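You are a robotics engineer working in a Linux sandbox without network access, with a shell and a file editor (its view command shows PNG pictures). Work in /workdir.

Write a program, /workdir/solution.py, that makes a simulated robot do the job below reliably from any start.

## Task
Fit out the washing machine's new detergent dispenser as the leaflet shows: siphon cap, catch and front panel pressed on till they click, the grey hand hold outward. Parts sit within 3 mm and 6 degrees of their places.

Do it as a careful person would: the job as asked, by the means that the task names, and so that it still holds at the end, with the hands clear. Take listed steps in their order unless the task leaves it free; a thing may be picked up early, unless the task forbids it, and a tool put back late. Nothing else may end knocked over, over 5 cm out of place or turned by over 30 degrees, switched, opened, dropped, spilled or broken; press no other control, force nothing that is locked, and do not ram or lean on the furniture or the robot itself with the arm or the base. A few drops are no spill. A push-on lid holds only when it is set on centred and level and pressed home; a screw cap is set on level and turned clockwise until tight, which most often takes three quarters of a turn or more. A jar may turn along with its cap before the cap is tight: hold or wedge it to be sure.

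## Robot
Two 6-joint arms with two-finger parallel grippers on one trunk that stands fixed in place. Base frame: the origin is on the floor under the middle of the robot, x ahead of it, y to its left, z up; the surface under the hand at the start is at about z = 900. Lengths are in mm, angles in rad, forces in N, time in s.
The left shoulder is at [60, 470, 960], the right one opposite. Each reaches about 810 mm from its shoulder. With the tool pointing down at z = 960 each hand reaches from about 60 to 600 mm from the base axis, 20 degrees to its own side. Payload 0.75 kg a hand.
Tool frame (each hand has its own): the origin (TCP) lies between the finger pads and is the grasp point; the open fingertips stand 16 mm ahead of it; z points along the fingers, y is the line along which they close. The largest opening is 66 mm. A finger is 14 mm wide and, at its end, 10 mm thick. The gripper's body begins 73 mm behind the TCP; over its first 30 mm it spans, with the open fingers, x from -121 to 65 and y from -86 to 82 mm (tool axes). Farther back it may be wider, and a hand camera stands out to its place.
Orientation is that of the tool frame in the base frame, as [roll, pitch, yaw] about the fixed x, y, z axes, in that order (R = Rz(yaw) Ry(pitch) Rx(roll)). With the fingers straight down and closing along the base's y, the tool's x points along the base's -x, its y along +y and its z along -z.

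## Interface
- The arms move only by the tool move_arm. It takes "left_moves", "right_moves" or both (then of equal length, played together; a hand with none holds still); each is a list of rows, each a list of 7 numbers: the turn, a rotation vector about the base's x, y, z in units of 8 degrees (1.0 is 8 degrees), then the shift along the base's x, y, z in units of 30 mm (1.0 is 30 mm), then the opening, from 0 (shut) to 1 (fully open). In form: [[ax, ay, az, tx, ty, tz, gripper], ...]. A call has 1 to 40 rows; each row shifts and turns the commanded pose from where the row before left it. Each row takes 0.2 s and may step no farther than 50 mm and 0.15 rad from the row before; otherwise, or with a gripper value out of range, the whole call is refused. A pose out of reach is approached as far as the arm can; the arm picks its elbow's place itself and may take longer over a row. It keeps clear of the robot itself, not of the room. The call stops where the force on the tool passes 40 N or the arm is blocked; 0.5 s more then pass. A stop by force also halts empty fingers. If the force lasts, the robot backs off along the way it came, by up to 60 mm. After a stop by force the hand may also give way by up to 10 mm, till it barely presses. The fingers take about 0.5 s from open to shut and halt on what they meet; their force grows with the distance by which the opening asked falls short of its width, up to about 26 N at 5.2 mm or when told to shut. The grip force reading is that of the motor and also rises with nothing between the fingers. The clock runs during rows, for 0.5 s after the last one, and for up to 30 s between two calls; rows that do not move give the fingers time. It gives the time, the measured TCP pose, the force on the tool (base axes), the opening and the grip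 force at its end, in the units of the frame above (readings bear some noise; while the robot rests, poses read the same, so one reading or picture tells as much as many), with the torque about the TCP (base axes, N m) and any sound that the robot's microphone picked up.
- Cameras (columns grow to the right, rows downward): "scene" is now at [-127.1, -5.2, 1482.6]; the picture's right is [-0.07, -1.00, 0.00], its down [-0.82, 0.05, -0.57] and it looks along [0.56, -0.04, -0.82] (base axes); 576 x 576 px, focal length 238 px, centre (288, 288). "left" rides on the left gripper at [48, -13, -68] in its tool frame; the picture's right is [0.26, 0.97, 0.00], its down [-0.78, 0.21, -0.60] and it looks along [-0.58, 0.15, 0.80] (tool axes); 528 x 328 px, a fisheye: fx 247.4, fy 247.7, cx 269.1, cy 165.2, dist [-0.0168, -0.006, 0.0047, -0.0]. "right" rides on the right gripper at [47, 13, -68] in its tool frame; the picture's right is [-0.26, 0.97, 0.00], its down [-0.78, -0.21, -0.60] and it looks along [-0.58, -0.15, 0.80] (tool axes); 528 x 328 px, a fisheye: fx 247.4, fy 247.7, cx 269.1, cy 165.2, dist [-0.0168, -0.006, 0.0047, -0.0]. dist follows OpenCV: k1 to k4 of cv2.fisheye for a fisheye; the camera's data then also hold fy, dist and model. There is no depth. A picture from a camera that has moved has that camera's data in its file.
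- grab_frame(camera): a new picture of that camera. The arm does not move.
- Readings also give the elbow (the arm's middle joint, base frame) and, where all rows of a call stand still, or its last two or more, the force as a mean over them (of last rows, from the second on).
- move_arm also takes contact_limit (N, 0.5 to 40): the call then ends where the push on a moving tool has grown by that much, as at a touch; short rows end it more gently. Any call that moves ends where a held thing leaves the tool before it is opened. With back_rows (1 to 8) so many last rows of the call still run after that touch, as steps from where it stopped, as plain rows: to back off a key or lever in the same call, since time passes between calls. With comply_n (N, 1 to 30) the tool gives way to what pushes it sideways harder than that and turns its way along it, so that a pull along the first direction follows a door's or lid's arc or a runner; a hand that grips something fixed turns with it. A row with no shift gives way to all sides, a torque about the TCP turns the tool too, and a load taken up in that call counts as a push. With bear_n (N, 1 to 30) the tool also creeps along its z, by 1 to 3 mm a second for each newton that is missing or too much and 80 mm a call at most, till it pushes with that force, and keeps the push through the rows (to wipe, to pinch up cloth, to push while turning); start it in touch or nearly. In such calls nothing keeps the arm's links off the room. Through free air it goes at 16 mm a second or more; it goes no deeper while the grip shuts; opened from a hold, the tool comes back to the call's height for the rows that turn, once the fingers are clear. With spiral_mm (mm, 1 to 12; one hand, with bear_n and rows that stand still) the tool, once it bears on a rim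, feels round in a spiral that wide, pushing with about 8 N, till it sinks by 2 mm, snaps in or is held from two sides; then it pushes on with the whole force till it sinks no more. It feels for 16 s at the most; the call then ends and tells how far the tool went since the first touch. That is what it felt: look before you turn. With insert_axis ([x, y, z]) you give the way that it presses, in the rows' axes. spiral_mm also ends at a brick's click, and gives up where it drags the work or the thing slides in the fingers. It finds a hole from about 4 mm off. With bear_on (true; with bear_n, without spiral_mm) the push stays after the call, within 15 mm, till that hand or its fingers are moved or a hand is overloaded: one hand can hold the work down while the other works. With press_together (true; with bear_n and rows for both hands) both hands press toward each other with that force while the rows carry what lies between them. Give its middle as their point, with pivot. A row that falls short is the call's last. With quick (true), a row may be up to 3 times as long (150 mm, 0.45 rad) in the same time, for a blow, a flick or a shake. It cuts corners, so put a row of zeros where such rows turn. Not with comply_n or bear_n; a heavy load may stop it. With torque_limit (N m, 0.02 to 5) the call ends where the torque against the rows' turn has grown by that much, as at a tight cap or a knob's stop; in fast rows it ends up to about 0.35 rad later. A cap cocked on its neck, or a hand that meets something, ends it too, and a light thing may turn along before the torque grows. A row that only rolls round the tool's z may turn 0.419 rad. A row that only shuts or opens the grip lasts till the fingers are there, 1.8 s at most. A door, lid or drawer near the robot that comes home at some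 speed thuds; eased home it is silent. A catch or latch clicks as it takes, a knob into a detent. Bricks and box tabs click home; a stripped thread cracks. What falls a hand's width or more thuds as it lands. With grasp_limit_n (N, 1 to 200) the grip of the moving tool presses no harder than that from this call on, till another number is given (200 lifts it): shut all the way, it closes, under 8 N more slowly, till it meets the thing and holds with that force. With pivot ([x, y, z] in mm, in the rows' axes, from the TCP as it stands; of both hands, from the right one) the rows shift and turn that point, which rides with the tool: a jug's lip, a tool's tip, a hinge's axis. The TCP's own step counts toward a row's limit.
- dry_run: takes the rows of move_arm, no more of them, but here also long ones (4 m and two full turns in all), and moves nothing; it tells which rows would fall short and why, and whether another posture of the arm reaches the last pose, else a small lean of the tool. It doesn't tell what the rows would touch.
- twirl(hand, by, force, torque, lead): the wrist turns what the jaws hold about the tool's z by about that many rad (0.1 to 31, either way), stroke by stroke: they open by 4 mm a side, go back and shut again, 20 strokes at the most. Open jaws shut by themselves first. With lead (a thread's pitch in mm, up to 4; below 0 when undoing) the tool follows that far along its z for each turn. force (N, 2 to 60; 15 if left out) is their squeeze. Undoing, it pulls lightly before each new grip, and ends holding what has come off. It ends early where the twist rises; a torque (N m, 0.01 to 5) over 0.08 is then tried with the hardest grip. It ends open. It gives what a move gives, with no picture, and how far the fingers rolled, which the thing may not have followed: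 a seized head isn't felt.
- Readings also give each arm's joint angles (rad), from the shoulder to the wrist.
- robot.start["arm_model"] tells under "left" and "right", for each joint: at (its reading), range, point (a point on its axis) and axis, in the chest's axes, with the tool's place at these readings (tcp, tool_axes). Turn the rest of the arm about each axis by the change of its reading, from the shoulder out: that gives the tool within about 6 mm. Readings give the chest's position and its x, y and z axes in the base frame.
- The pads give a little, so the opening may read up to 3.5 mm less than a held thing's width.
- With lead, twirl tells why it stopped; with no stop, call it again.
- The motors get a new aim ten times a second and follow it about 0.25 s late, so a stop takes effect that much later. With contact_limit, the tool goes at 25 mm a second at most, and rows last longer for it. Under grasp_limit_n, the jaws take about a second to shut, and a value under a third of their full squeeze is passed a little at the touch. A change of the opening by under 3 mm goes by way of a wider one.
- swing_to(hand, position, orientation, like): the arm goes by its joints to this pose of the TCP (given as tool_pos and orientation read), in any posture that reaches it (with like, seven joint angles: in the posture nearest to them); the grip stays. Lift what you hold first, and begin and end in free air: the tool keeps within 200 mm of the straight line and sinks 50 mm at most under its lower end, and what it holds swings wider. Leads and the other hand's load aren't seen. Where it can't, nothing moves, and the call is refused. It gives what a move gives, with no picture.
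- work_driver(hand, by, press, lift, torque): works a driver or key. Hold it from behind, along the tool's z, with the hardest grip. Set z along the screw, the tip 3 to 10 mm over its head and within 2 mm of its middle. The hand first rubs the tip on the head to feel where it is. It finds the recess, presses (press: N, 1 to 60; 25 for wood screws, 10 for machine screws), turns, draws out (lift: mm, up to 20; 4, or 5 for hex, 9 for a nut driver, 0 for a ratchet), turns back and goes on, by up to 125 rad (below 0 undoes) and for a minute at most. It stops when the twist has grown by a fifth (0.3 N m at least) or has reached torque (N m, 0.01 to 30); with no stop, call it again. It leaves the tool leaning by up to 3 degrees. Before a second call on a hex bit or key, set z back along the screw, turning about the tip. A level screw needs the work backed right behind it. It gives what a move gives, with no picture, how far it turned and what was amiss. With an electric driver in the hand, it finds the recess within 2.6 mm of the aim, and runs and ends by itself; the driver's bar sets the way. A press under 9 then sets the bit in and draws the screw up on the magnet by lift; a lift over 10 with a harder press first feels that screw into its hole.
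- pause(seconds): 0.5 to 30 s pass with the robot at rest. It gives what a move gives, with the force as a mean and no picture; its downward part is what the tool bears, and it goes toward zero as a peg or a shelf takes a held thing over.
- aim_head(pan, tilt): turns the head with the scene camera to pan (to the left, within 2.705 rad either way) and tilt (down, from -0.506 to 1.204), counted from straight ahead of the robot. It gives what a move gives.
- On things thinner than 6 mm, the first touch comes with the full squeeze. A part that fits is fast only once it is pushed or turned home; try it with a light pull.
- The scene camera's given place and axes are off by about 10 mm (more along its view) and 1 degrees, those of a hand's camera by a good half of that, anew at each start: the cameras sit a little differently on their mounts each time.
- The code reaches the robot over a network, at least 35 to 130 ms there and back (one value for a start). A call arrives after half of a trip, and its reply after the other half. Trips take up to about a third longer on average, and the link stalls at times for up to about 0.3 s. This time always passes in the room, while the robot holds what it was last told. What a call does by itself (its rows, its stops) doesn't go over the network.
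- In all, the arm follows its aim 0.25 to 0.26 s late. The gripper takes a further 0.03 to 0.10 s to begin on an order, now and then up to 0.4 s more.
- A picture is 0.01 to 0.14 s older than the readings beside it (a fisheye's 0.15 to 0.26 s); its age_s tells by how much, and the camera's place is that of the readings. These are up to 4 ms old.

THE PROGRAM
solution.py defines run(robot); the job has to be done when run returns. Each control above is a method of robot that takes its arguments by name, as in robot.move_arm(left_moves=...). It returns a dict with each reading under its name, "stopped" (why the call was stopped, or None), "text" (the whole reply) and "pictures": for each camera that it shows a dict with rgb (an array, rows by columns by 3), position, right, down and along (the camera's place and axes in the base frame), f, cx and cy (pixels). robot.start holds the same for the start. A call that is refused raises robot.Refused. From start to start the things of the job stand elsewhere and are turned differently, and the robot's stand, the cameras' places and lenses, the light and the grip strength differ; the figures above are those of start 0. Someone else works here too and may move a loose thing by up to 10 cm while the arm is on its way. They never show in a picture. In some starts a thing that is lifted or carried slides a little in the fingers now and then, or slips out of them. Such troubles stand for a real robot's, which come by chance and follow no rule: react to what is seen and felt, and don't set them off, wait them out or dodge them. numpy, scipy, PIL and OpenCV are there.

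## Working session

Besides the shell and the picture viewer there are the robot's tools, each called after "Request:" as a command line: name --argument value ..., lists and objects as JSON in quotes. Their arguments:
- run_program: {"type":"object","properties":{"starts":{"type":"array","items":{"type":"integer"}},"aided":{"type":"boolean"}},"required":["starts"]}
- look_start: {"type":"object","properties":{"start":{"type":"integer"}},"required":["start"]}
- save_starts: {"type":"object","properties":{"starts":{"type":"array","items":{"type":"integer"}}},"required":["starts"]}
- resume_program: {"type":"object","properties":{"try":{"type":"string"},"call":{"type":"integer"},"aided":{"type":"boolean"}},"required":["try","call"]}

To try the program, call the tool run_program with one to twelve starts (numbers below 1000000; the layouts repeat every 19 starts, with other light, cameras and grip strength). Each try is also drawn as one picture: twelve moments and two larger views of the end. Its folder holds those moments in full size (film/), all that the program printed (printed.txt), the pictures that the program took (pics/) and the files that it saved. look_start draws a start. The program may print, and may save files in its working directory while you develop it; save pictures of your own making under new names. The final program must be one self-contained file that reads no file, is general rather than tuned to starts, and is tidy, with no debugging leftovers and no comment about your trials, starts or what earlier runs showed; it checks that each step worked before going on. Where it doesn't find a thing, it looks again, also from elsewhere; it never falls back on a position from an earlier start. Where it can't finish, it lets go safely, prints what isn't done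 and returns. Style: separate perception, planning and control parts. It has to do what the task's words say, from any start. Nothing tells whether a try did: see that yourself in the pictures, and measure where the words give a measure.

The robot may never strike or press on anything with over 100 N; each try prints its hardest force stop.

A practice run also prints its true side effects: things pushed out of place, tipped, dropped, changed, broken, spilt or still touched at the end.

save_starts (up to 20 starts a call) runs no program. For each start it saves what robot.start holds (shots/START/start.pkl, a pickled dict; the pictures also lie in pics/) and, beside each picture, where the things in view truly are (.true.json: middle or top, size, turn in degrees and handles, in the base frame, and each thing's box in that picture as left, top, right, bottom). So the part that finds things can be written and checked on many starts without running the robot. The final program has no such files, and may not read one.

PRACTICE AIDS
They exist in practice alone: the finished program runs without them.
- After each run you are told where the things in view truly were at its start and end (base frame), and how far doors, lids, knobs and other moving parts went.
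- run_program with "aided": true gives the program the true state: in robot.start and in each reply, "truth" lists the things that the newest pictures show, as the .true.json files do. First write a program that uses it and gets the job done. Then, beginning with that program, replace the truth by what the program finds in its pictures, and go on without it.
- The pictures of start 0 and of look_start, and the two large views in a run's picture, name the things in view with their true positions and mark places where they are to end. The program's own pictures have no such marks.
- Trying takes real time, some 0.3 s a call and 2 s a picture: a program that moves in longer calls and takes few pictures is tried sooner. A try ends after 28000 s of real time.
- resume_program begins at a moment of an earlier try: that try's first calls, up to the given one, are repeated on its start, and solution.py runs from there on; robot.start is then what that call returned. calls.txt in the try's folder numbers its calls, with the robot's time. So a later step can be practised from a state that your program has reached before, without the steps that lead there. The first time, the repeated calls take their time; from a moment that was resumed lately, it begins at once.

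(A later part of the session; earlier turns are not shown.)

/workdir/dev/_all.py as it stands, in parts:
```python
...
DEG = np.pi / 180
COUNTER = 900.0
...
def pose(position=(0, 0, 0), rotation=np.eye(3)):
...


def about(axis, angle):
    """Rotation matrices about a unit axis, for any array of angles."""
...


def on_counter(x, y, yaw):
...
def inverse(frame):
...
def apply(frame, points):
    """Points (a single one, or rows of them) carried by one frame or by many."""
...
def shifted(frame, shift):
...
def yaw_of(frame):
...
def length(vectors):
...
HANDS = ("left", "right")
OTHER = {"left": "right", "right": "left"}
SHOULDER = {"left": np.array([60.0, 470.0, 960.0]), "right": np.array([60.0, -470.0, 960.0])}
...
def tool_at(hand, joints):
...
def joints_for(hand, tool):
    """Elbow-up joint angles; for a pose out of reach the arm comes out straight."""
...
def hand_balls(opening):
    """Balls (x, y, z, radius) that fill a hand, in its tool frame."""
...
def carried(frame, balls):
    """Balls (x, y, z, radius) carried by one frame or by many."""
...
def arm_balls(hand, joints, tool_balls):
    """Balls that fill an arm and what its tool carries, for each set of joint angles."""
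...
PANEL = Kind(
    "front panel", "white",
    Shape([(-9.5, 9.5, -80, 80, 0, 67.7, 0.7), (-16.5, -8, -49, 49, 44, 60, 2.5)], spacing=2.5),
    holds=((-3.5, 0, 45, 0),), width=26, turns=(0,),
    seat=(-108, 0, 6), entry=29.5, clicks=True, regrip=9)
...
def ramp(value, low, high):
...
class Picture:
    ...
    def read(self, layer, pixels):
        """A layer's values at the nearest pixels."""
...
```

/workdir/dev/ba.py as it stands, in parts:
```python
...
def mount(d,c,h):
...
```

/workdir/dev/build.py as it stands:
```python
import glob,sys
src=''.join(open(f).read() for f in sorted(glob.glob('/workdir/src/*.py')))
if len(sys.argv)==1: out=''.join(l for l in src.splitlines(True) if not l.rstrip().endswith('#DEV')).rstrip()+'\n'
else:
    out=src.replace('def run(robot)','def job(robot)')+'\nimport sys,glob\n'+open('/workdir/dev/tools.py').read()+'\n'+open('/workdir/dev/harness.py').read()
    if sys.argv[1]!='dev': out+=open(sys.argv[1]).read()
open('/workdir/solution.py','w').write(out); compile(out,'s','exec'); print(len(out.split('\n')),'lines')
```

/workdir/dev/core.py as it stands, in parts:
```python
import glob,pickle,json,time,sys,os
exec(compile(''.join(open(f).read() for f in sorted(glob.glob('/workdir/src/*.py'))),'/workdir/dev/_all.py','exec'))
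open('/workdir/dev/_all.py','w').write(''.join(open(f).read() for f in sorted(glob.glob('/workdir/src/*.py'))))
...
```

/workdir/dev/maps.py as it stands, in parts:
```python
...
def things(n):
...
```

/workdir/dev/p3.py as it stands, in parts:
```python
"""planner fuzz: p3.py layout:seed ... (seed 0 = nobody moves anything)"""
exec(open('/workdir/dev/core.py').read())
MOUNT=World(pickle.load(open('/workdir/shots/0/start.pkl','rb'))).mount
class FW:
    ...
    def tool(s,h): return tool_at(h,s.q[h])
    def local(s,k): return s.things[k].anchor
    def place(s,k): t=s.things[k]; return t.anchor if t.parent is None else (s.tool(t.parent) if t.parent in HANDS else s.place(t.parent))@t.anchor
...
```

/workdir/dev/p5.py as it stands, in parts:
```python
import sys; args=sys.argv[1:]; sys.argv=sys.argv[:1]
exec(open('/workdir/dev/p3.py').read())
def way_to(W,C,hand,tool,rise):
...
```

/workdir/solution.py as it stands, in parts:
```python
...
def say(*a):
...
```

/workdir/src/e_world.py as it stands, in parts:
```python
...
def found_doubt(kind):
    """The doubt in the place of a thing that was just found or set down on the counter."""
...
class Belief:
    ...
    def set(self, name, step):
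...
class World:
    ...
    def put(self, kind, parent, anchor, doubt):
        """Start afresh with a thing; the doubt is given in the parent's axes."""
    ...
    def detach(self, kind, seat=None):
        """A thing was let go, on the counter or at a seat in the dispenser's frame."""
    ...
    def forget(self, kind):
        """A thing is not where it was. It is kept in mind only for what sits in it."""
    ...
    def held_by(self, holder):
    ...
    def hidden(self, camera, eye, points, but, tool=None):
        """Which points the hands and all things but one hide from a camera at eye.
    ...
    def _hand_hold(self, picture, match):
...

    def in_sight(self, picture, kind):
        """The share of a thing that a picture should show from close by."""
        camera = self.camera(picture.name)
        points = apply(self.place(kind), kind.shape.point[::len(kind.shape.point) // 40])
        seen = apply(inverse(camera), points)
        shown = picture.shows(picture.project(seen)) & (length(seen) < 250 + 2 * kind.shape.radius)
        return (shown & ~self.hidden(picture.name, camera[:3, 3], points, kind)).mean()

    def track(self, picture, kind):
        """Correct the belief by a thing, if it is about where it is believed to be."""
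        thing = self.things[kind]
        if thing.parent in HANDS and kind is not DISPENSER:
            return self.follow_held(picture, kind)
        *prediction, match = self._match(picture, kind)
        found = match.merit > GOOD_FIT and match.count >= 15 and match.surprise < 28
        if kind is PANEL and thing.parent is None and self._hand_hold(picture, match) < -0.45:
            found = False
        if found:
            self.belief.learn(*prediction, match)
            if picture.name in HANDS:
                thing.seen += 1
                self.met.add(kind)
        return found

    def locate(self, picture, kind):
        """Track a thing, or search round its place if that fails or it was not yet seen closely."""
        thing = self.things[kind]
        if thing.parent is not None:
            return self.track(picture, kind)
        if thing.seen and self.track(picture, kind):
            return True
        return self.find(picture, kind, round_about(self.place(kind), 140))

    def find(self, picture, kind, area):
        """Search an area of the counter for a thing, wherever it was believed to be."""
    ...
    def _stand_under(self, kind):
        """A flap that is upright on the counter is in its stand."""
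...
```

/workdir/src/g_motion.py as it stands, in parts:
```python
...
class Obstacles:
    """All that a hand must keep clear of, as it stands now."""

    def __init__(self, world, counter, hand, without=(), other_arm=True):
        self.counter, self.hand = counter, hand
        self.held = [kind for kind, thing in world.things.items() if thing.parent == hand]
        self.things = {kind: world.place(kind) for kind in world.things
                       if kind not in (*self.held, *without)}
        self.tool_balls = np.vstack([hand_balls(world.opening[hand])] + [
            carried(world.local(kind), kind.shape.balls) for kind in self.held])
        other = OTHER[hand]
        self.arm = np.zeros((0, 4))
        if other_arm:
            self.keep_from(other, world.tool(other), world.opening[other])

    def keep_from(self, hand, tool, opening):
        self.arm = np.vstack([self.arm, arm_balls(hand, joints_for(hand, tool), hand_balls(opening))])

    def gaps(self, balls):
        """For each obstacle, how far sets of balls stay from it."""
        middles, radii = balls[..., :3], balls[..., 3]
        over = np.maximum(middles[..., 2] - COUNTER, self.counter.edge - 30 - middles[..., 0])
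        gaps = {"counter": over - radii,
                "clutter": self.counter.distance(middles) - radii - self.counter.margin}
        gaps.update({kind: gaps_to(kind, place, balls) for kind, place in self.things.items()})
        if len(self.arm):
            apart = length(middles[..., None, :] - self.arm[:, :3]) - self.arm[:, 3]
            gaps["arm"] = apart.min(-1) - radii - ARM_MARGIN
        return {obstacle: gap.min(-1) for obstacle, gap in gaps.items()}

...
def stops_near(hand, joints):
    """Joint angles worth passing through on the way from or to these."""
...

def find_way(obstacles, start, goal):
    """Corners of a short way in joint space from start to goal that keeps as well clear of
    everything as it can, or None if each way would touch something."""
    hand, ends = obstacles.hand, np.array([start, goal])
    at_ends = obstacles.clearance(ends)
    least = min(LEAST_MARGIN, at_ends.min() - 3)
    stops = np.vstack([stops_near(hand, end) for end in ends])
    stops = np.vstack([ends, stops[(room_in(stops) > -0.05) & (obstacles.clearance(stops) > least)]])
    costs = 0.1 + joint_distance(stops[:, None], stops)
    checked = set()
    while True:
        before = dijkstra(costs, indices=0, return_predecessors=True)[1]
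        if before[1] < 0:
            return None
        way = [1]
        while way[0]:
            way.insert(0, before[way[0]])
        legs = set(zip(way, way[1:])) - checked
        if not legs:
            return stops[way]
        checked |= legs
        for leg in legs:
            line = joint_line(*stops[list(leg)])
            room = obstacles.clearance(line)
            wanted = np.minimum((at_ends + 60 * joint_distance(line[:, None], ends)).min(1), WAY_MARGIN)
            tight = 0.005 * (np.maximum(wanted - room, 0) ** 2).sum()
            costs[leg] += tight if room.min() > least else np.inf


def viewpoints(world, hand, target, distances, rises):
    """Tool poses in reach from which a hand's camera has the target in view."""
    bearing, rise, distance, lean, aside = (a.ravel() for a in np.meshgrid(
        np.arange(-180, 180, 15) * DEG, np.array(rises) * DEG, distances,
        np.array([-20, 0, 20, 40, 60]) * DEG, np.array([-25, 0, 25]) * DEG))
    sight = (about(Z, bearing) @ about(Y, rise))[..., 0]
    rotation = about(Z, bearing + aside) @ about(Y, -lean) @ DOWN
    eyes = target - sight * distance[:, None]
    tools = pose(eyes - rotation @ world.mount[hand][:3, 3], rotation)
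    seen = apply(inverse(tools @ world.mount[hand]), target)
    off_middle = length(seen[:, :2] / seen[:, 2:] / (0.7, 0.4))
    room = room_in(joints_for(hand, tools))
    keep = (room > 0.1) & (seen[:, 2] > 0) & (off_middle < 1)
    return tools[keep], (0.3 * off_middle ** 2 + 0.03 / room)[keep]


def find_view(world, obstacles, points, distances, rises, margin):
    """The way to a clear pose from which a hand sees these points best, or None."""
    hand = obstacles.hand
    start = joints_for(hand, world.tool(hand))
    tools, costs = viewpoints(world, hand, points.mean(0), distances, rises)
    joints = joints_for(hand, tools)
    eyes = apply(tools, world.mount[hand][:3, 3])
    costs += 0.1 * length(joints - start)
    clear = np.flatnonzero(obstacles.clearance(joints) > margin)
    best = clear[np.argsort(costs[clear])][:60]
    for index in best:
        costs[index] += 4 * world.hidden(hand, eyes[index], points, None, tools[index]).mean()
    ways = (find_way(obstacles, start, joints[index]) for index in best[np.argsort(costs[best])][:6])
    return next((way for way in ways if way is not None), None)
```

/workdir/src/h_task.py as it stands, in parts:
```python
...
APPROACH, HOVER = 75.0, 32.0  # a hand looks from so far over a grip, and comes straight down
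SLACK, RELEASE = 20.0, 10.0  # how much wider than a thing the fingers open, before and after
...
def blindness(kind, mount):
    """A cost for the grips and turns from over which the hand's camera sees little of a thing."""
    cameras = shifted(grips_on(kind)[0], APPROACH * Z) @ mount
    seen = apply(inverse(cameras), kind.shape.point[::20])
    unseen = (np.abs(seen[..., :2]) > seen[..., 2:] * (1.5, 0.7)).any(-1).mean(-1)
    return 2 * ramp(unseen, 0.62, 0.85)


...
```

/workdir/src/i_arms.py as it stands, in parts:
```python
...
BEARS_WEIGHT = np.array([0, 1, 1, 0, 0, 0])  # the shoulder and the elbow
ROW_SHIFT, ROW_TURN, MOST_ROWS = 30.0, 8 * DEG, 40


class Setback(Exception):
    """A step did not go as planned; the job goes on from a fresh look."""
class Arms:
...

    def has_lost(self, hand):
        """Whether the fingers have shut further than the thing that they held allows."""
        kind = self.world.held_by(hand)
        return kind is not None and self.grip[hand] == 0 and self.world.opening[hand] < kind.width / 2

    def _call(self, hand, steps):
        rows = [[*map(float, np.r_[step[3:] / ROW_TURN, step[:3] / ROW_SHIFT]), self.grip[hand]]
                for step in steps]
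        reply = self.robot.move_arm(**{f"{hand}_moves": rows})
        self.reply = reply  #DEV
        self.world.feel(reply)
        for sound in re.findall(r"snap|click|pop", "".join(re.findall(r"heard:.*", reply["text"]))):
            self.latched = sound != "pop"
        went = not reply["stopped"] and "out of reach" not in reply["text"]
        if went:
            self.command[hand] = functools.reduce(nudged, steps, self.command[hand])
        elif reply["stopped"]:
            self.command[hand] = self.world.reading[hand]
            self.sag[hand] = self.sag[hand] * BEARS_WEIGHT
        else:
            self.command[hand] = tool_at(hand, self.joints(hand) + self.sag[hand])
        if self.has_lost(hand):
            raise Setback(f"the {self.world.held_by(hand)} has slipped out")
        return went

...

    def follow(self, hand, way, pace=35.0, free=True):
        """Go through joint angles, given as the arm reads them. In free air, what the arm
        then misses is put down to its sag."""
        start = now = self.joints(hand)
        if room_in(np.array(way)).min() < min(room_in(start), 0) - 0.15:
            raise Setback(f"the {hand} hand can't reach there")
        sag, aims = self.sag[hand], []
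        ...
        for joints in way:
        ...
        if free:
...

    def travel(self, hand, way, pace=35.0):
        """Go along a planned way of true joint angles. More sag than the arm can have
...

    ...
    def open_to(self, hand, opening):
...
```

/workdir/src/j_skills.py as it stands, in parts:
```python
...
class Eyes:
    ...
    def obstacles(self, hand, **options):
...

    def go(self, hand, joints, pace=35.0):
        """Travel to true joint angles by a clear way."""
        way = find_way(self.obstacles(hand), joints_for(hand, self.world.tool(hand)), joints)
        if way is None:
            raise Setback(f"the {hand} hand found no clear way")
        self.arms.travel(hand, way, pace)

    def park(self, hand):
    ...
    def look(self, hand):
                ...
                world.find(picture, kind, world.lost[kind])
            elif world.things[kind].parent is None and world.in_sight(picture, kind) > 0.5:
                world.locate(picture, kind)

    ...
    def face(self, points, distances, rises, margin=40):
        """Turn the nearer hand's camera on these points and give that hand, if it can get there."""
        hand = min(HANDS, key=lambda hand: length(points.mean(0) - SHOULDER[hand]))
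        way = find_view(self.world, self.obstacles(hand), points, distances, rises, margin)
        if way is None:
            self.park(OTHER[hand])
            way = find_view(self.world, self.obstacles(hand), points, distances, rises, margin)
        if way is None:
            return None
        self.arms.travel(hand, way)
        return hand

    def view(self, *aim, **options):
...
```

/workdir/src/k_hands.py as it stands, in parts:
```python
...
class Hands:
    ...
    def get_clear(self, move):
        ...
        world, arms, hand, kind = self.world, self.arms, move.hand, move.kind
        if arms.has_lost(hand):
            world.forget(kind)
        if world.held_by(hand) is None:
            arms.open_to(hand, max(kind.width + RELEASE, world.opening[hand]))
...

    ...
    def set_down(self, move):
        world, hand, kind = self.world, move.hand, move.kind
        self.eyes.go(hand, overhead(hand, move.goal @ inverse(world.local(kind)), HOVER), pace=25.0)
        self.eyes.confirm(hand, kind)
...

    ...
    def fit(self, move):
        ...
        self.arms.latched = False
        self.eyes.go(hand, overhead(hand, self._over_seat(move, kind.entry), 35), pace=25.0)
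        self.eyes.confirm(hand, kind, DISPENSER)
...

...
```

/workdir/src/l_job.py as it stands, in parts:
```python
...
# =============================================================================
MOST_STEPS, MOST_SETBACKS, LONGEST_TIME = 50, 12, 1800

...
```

```bash
cd /workdir && python3 - <<'E'
import re
def sub(f,a,b):
    s=open('src/'+f).read(); assert s.count(a)==1,(f,a,s.count(a)); open('src/'+f,'w').write(s.replace(a,b))
# 1. a loss is dealt with where it is felt
sub('i_arms.py','''    def has_lost(self, hand):
        """Whether the fingers have shut further than the thing that they held allows."""
        kind = self.world.held_by(hand)
        return kind is not None and self.grip[hand] == 0 and self.world.opening[hand] < kind.width / 2
''','''    def _check_hold(self, hand):
        """A thing is lost if the fingers have shut further than it allows."""
        world, kind = self.world, self.world.held_by(hand)
        if kind and self.grip[hand] == 0 and world.opening[hand] < kind.width / 2:
            world.detach(kind)
            world.forget(kind)
            self.open_to(hand, kind.width + RELEASE)
            raise Setback(f"the {kind} has slipped out")
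''')
sub('i_arms.py','''        if self.has_lost(hand):
            raise Setback(f"the {self.world.held_by(hand)} has slipped out")
''','''        self._check_hold(hand)
''')
sub('k_hands.py','''        if arms.has_lost(hand):
            world.forget(kind)
''','')
# 2. views
sub('e_world.py','''        if kind is PANEL and thing.parent is None and self._hand_hold(picture, match) < -0.45:
            found = False
        if found:
''','''        if found and kind is PANEL and not thing.parent and self._hand_hold(picture, match) < -0.45:
            self.put(kind, None, self.place(kind) @ pose(rotation=about(Z, np.pi)), found_doubt(kind))
            return False
        if found:
''')
sub('e_world.py','''    def in_sight(self, picture, kind):
        """The share of a thing that a picture should show from close by."""
''','''    def in_sight(self, picture, kind):
        """Whether a picture should show most of a thing, and from close by."""
''')
sub('e_world.py','''points, kind)).mean()
''','''points, kind)).mean() > 0.5
''')
sub('j_skills.py','world.in_sight(picture, kind) > 0.5:','world.in_sight(picture, kind):')
sub('e_world.py','''            self.track(picture, kind)
            self._stand_under(kind)
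        return top > 0
''','''            self.track(picture, kind)
            self._stand_under(kind)
            if not self.in_sight(picture, kind):  # a part of an outline may fit at many places
                self.things[kind].seen = 0
        return top > 0
''')
sub('g_motion.py','''def viewpoints(world, hand, target, distances, rises):
    """Tool poses in reach from which a hand's camera has the target in view."""
''','''def out_of_view(cameras, points):
    """Which points lie outside the picture of a hand's camera, for one pose of it or many."""
    seen = apply(inverse(cameras), points)
    return (np.abs(seen[..., :2]) > seen[..., 2:] * (1.5, 0.7)).any(-1)


def viewpoints(world, hand, target, distances, rises):
    """Tool poses in reach from which a hand's camera has the target in view: between the
    fingers if they are wide open, and else over them."""
''')
sub('g_motion.py','''    off_middle = length(seen[:, :2] / seen[:, 2:] / (0.7, 0.4))
''','''    middle = (0, -0.3 * (world.opening[hand] < 50))
    off_middle = length((seen[:, :2] / seen[:, 2:] - middle) / (0.7, 0.4))
''')
sub('g_motion.py','''    eyes = apply(tools, world.mount[hand][:3, 3])
''','''    cameras = tools @ world.mount[hand]
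''')
sub('g_motion.py','''        costs[index] += 4 * world.hidden(hand, eyes[index], points, None, tools[index]).mean()
''','''        hidden = world.hidden(hand, cameras[index, :3, 3], points, None, tools[index])
        costs[index] += 4 * (hidden | out_of_view(cameras[index], points)).mean()
''')
sub('h_task.py','''    seen = apply(inverse(cameras), kind.shape.point[::20])
    unseen = (np.abs(seen[..., :2]) > seen[..., 2:] * (1.5, 0.7)).any(-1).mean(-1)
    return 2 * ramp(unseen, 0.62, 0.85)
''','''    return 2 * ramp(out_of_view(cameras, kind.shape.point[::20]).mean(-1), 0.62, 0.85)
''')
sub('j_skills.py','''        """Turn the nearer hand's camera on these points and give that hand, if it can get there."""
        hand = min(HANDS, key=lambda hand: length(points.mean(0) - SHOULDER[hand]))
        way = find_view(self.world, self.obstacles(hand), points, distances, rises, margin)
        if way is None:
            self.park(OTHER[hand])
            way = find_view(self.world, self.obstacles(hand), points, distances, rises, margin)
        if way is None:
            return None
        self.arms.travel(hand, way)
        return hand
''','''        """Turn a hand's camera on these points and give that hand, if one can get there.
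        The nearer hand does it, unless it is full and the other can."""
        world = self.world
        near = min(HANDS, key=lambda hand: length(points.mean(0) - SHOULDER[hand]))
        first = OTHER[near] if world.held_by(near) else near
        for hand, make_room in ((first, False), (near, False), (near, True)):
            if make_room:
                self.park(OTHER[hand])
            way = find_view(world, self.obstacles(hand), points, distances, rises, margin)
            if way is not None:
                self.travel(hand, way)
                return hand
        return None
''')
sub('j_skills.py','''    def go(self, hand, joints, pace=35.0):
        """Travel to true joint angles by a clear way."""
''','''    def travel(self, hand, way):
        self.arms.travel(hand, way, CARRYING_PACE if self.world.held_by(hand) else FREE_PACE)

    def go(self, hand, joints):
        """Travel to true joint angles by a clear way."""
''')
sub('j_skills.py','''        self.arms.travel(hand, way, pace)
''','''        self.travel(hand, way)
''')
sub('i_arms.py','''def follow(self, hand, way, pace=35.0,''','''def follow(self, hand, way, pace=FREE_PACE,''')
sub('i_arms.py','''def travel(self, hand, way, pace=35.0)''','''def travel(self, hand, way, pace)''')
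sub('i_arms.py','''ROW_SHIFT, ROW_TURN, MOST_ROWS = 30.0, 8 * DEG, 40
''','''ROW_SHIFT, ROW_TURN, MOST_ROWS = 30.0, 8 * DEG, 40
FREE_PACE, CARRYING_PACE = 35.0, 16.0  # mm a row
''')
sub('k_hands.py',''', HOVER), pace=25.0)''',''', HOVER))''')
sub('k_hands.py',''', 35), pace=25.0)''',''', 35))''')
# 4. level, low carrying
sub('g_motion.py','''        self.held = [kind for kind, thing in world.things.items() if thing.parent == hand]
        self.things = {kind: world.place(kind) for kind in world.things
                       if kind not in (*self.held, *without)}
        self.tool_balls = np.vstack([hand_balls(world.opening[hand])] + [
            carried(world.local(kind), kind.shape.balls) for kind in self.held])
''','''        held = world.held_by(hand)
        self.things = {kind: world.place(kind) for kind in world.things if kind is not held}
        self.load = None if held is None else world.local(held)
        self.tool_balls = hand_balls(world.opening[hand])
        if held:
            self.tool_balls = np.vstack([self.tool_balls, carried(self.load, held.shape.balls)])
''')
sub('g_motion.py','counter, hand, without=(), other_arm=True):','counter, hand, other_arm=True):')
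sub('g_motion.py','''def find_way(obstacles, start, goal):
''','''def level_stops(hand, load, start, goal):
    """Joint angles on the way from start to goal, at several heights, with the load upright."""
    places = tool_at(hand, np.linspace(start, goal, 7)[1:-1]) @ load
    tools = on_counter(places[:, 0, 3], places[:, 1, 3], yaw_of(places)) @ inverse(load)
    rises = np.array([35, 60, 85, 115])[:, None, None] * Z
    return joints_for(hand, shifted(tools, rises)).reshape(-1, 6)


def unease(hand, load, stops):
    """How much dearer the line between each two stops is for carrying a load high or tilted."""
    places = tool_at(hand, np.linspace(stops[:, None], stops, 4)) @ load
    tilt, height = np.arccos(np.clip(places[..., 2, 2], -1, 1)), places[..., 2, 3] - COUNTER
    return ((tilt / (10 * DEG)) ** 2 + (height / 70) ** 2).mean(0)


def find_way(obstacles, start, goal):
''')
sub('g_motion.py','''    stops = np.vstack([stops_near(hand, end) for end in ends])
''','''    stops = np.vstack([stops_near(hand, end) for end in ends])
    if obstacles.load is not None:
        stops = np.vstack([stops, level_stops(hand, obstacles.load, start, goal)])
''')
sub('g_motion.py','''    checked = set()
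''','''    if obstacles.load is not None:
        costs *= 0.5 + 0.25 * unease(hand, obstacles.load, stops)
    checked = set()
''')
sub('l_job.py','50, 12, 1800','50, 12, 3600')
E
grep -n "obstacles(\|Obstacles(\|keep_from\|\.held\b" src/*.py | cut -c1-150
cp -r src /tmp/src_new; (mkdir -p /tmp/o && sed 's#/workdir/src/#/workdir/old/src_041/#g' dev/core.py > /tmp/o/core.py; sed 's#/workdir/dev/core.py#/tmp/o/core.py#' dev/p3.py > /tmp/o/p3.py; sed 's#/workdir/dev/p3.py#/tmp/o/p3.py#' dev/p5.py > /tmp/o/p5.py; python3 /tmp/o/p5.py 0 3 9 11 > /tmp/o/out.txt 2>&1 &) ; python3 dev/p5.py 0 3 9 11 > /tmp/o/new.txt 2>&1; sleep 3; paste <(cut -c1-85 /tmp/o/out.txt) <(cut -c1-85 /tmp/o/new.txt) | column -t -s$'\t'
```

```text
src/g_motion.py:31:            self.keep_from(other, world.tool(other), world.opening[other])
src/g_motion.py:33:    def keep_from(self, hand, tool, opening):
src/h_task.py:132:        self.obstacles = {hand: Obstacles(self.world, counter, hand, other_arm=False)
src/j_skills.py:15:    def obstacles(self, hand, **options):
src/j_skills.py:16:        return Obstacles(self.world, self.counter, hand, **options)
src/j_skills.py:23:        way = find_way(self.obstacles(hand), joints_for(hand, self.world.tool(hand)), joints)
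src/j_skills.py:94:            way = find_view(world, self.obstacles(hand), points, distances, rises, margin)bash: column: command not found
```

```bash
cd /workdir && cut -c1-130 /tmp/o/out.txt; echo; cut -c1-130 /tmp/o/new.txt
```

```text
   front legs 1 len 120 tilt mean 0 max 0 height mean 35 max 36 clear 32 0.0s
   flap legs 1 len 475 tilt mean 0 max 0 height mean 79 max 91 clear 16 0.0s
   sipho legs 2 len 226 tilt mean 0 max 0 height mean 69 max 75 clear 20 0.0s
   cover legs 2 len 308 tilt mean 3 max 6 height mean 93 max 112 clear 29 0.1s
   catch legs 2 len 368 tilt mean 0 max 0 height mean 99 max 113 clear 31 0.1s
   front legs 2 len 301 tilt mean 2 max 4 height mean 87 max 132 clear 20 0.1s
0:0 ok 7 R>fro0 L>dis24 Rfla24 Rsip12 Rcov24 Rcat0 Rfro36
   sipho legs 1 len 119 tilt mean 0 max 0 height mean 36 max 37 clear 32 0.0s
   front legs 3 len 413 tilt mean 4 max 9 height mean 88 max 115 clear 30 0.2s
   flap legs 1 len 364 tilt mean 0 max 0 height mean 68 max 81 clear 16 0.0s
   sipho legs 2 len 157 tilt mean 1 max 3 height mean 69 max 75 clear 22 0.0s
   cover legs 2 len 323 tilt mean 1 max 1 height mean 76 max 82 clear 22 0.1s
   catch legs 2 len 121 tilt mean 0 max 0 height mean 72 max 86 clear 27 0.0s
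   front legs 1 len 214 tilt mean 2 max 4 height mean 54 max 70 clear 20 0.0s
3:0 ok 8 R>sip0 L>fro24 L>dis12 Rfla12 Rsip12 Rcov24 Rcat12 Lfro12
   cover legs 3 len 294 tilt mean 2 max 5 height mean 74 max 95 clear 21 0.1s
   front legs 2 len 316 tilt mean 0 max 0 height mean 54 max 70 clear 21 0.0s
   flap legs 2 len 344 tilt mean 1 max 3 height mean 76 max 89 clear 16 0.0s
   sipho legs 2 len 157 tilt mean 1 max 3 height mean 75 max 87 clear 24 0.0s
   cover legs 2 len 289 tilt mean 1 max 3 height mean 97 max 133 clear 26 0.1s
   catch legs 2 len 153 tilt mean 0 max 0 height mean 74 max 86 clear 27 0.1s
   front legs 2 len 452 tilt mean 1 max 3 height mean 90 max 127 clear 22 0.1s
9:0 ok 8 R>cov24 R>fro0 R>dis24 Rfla12 Rsip12 Rcov12 Rcat0 Rfro24
   cover legs 2 len 251 tilt mean 0 max 0 height mean 77 max 115 clear 20 0.1s
   flap legs 2 len 509 tilt mean 31 max 62 height mean 101 max 118 clear 16 0.1s
   sipho legs 3 len 348 tilt mean 1 max 3 height mean 97 max 128 clear 24 0.2s
   cover legs 2 len 359 tilt mean 14 max 35 height mean 89 max 112 clear 20 0.2s
   catch legs 2 len 486 tilt mean 0 max 0 height mean 93 max 112 clear 31 0.1s
   front legs 3 len 418 tilt mean 19 max 62 height mean 139 max 225 clear 18 0.4s
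11:0 ok 7 R>cov0 L>dis36 Rfla36 Rsip12 Rcov24 Rcat0 Rfro36

   front legs 1 len 120 tilt mean 0 max 0 height mean 35 max 36 clear 32 0.1s
   flap legs 1 len 475 tilt mean 0 max 0 height mean 79 max 91 clear 16 0.1s
   sipho legs 2 len 226 tilt mean 0 max 0 height mean 69 max 75 clear 20 0.1s
   cover legs 2 len 253 tilt mean 2 max 4 height mean 79 max 86 clear 20 0.4s
   catch legs 2 len 312 tilt mean 0 max 0 height mean 83 max 91 clear 20 0.3s
   front legs 2 len 253 tilt mean 1 max 2 height mean 74 max 88 clear 21 0.3s
0:0 ok 7 R>fro0 L>dis24 Rfla24 Rsip12 Rcov24 Rcat0 Rfro36
   sipho legs 1 len 119 tilt mean 0 max 0 height mean 36 max 37 clear 32 0.1s
   front legs 3 len 310 tilt mean 1 max 3 height mean 61 max 85 clear 20 0.5s
   flap legs 1 len 364 tilt mean 0 max 0 height mean 68 max 81 clear 16 0.1s
   sipho legs 2 len 132 tilt mean 1 max 1 height mean 61 max 75 clear 20 0.1s
   cover legs 2 len 303 tilt mean 0 max 1 height mean 76 max 86 clear 22 0.3s
   catch legs 2 len 105 tilt mean 0 max 0 height mean 67 max 86 clear 20 0.1s
   front legs 2 len 216 tilt mean 1 max 1 height mean 44 max 70 clear 20 0.1s
3:0 ok 8 R>sip0 L>fro24 L>dis12 Rfla12 Rsip12 Rcov24 Rcat12 Lfro12
   cover legs 3 len 255 tilt mean 1 max 3 height mean 67 max 85 clear 21 0.5s
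   front legs 2 len 284 tilt mean 0 max 0 height mean 48 max 60 clear 21 0.2s
   flap legs 2 len 336 tilt mean 0 max 0 height mean 64 max 81 clear 16 0.1s
   sipho legs 2 len 140 tilt mean 0 max 0 height mean 71 max 85 clear 22 0.1s
   cover legs 2 len 261 tilt mean 1 max 1 height mean 78 max 85 clear 23 0.2s
   catch legs 2 len 134 tilt mean 0 max 0 height mean 68 max 86 clear 22 0.2s
   front legs 3 len 415 tilt mean 0 max 1 height mean 78 max 90 clear 20 0.6s
9:0 ok 8 R>cov24 R>fro0 R>dis24 Rfla12 Rsip12 Rcov12 Rcat0 Rfro24
   cover legs 2 len 297 tilt mean 0 max 0 height mean 55 max 70 clear 32 0.7s
   flap legs 4 len 541 tilt mean 19 max 51 height mean 99 max 137 clear 16 0.7s
   sipho legs 3 len 332 tilt mean 0 max 1 height mean 89 max 115 clear 19 0.6s
   cover legs 3 len 276 tilt mean 8 max 28 height mean 101 max 141 clear 22 0.3s
   catch legs 2 len 465 tilt mean 1 max 3 height mean 75 max 86 clear 21 0.5s
   front legs 3 len 418 tilt mean 19 max 62 height mean 139 max 225 clear 18 0.7s
11:0 ok 7 R>cov0 L>dis36 Rfla36 Rsip12 Rcov24 Rcat0 Rfro36
```

```bash
cd /workdir && python3 - <<'E'
def sub(f,a,b):
    s=open('src/'+f).read(); assert s.count(a)==1,(f,a,s.count(a)); open('src/'+f,'w').write(s.replace(a,b))
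sub('g_motion.py','''        other = OTHER[hand]
        self.arm = np.zeros((0, 4))
        if other_arm:
            self.keep_from(other, world.tool(other), world.opening[other])

    def keep_from(self, hand, tool, opening):
        self.arm = np.vstack([self.arm, arm_balls(hand, joints_for(hand, tool), hand_balls(opening))])
''','''        self.arm, other = None, OTHER[hand]
        if other_arm:
            joints = joints_for(other, world.tool(other))
            self.arm = arm_balls(other, joints, hand_balls(world.opening[other]))
''')
sub('g_motion.py','if len(self.arm):','if self.arm is not None:')
sub('j_skills.py','''    def obstacles(self, hand, **options):
        return Obstacles(self.world, self.counter, hand, **options)
''','''    def obstacles(self, hand):
        return Obstacles(self.world, self.counter, hand)
''')
E
python3 dev/p3.py 1:0 5:1 2>&1 | cut -c1-150; python3 dev/build.py; grep -l "slipped out" runs/*/printed.txt | while read f; do echo "$f: $(grep -B1 -m1 'slipped out' $f | tr '\n' ' ') | $(tail -1 $f | cut -c1-60)"; done | cut -c1-190; ls runs | wc -l
```

```text
1:0 ok 8 R>cov0 R>fro0 L>dis24 Rfla0 Rsip0 Rcov12 Rcat12 Rfro24
5:1 ok 10 R>sip0 R>cat0 R>fro48 L>dis36 Rfla24 *fro to 625,-313 Rsip12 Rcov24 Rcat24 Rfro48
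2251 lines
runs/029_start54/printed.txt: Setback: the front panel is not where it was. Setback: the front panel has slipped out.  | cpu 183
runs/029_start57/printed.txt: Setback: the front panel has slipped out.  | cpu 95
runs/031_start59/printed.txt: Setback: the front panel has slipped out.  | cpu 743
runs/036_start76/printed.txt: The right hand moves the front panel. Setback: the front panel has slipped out.  | All parts are fitted.
runs/041_start87/printed.txt: The right hand fits the front panel. Setback: the front panel has slipped out.  | Not fitted: front panel.
runs/041_start91/printed.txt: The right hand moves the front panel. Setback: the front panel has slipped out.  | Not fitted: flap, siphon cap, cover, catch, front panel.
116
```

```bash
cd /workdir && python3 dev/build.py && cp solution.py old/final_043.py && rm -rf old/src_043 && cp -r src old/src_043 && grep -c "DEV\|say(" solution.py; python3 -m pyflakes solution.py 2>&1 | head
```

```text
2251 lines
0
python3.13: No module named pyflakes
```

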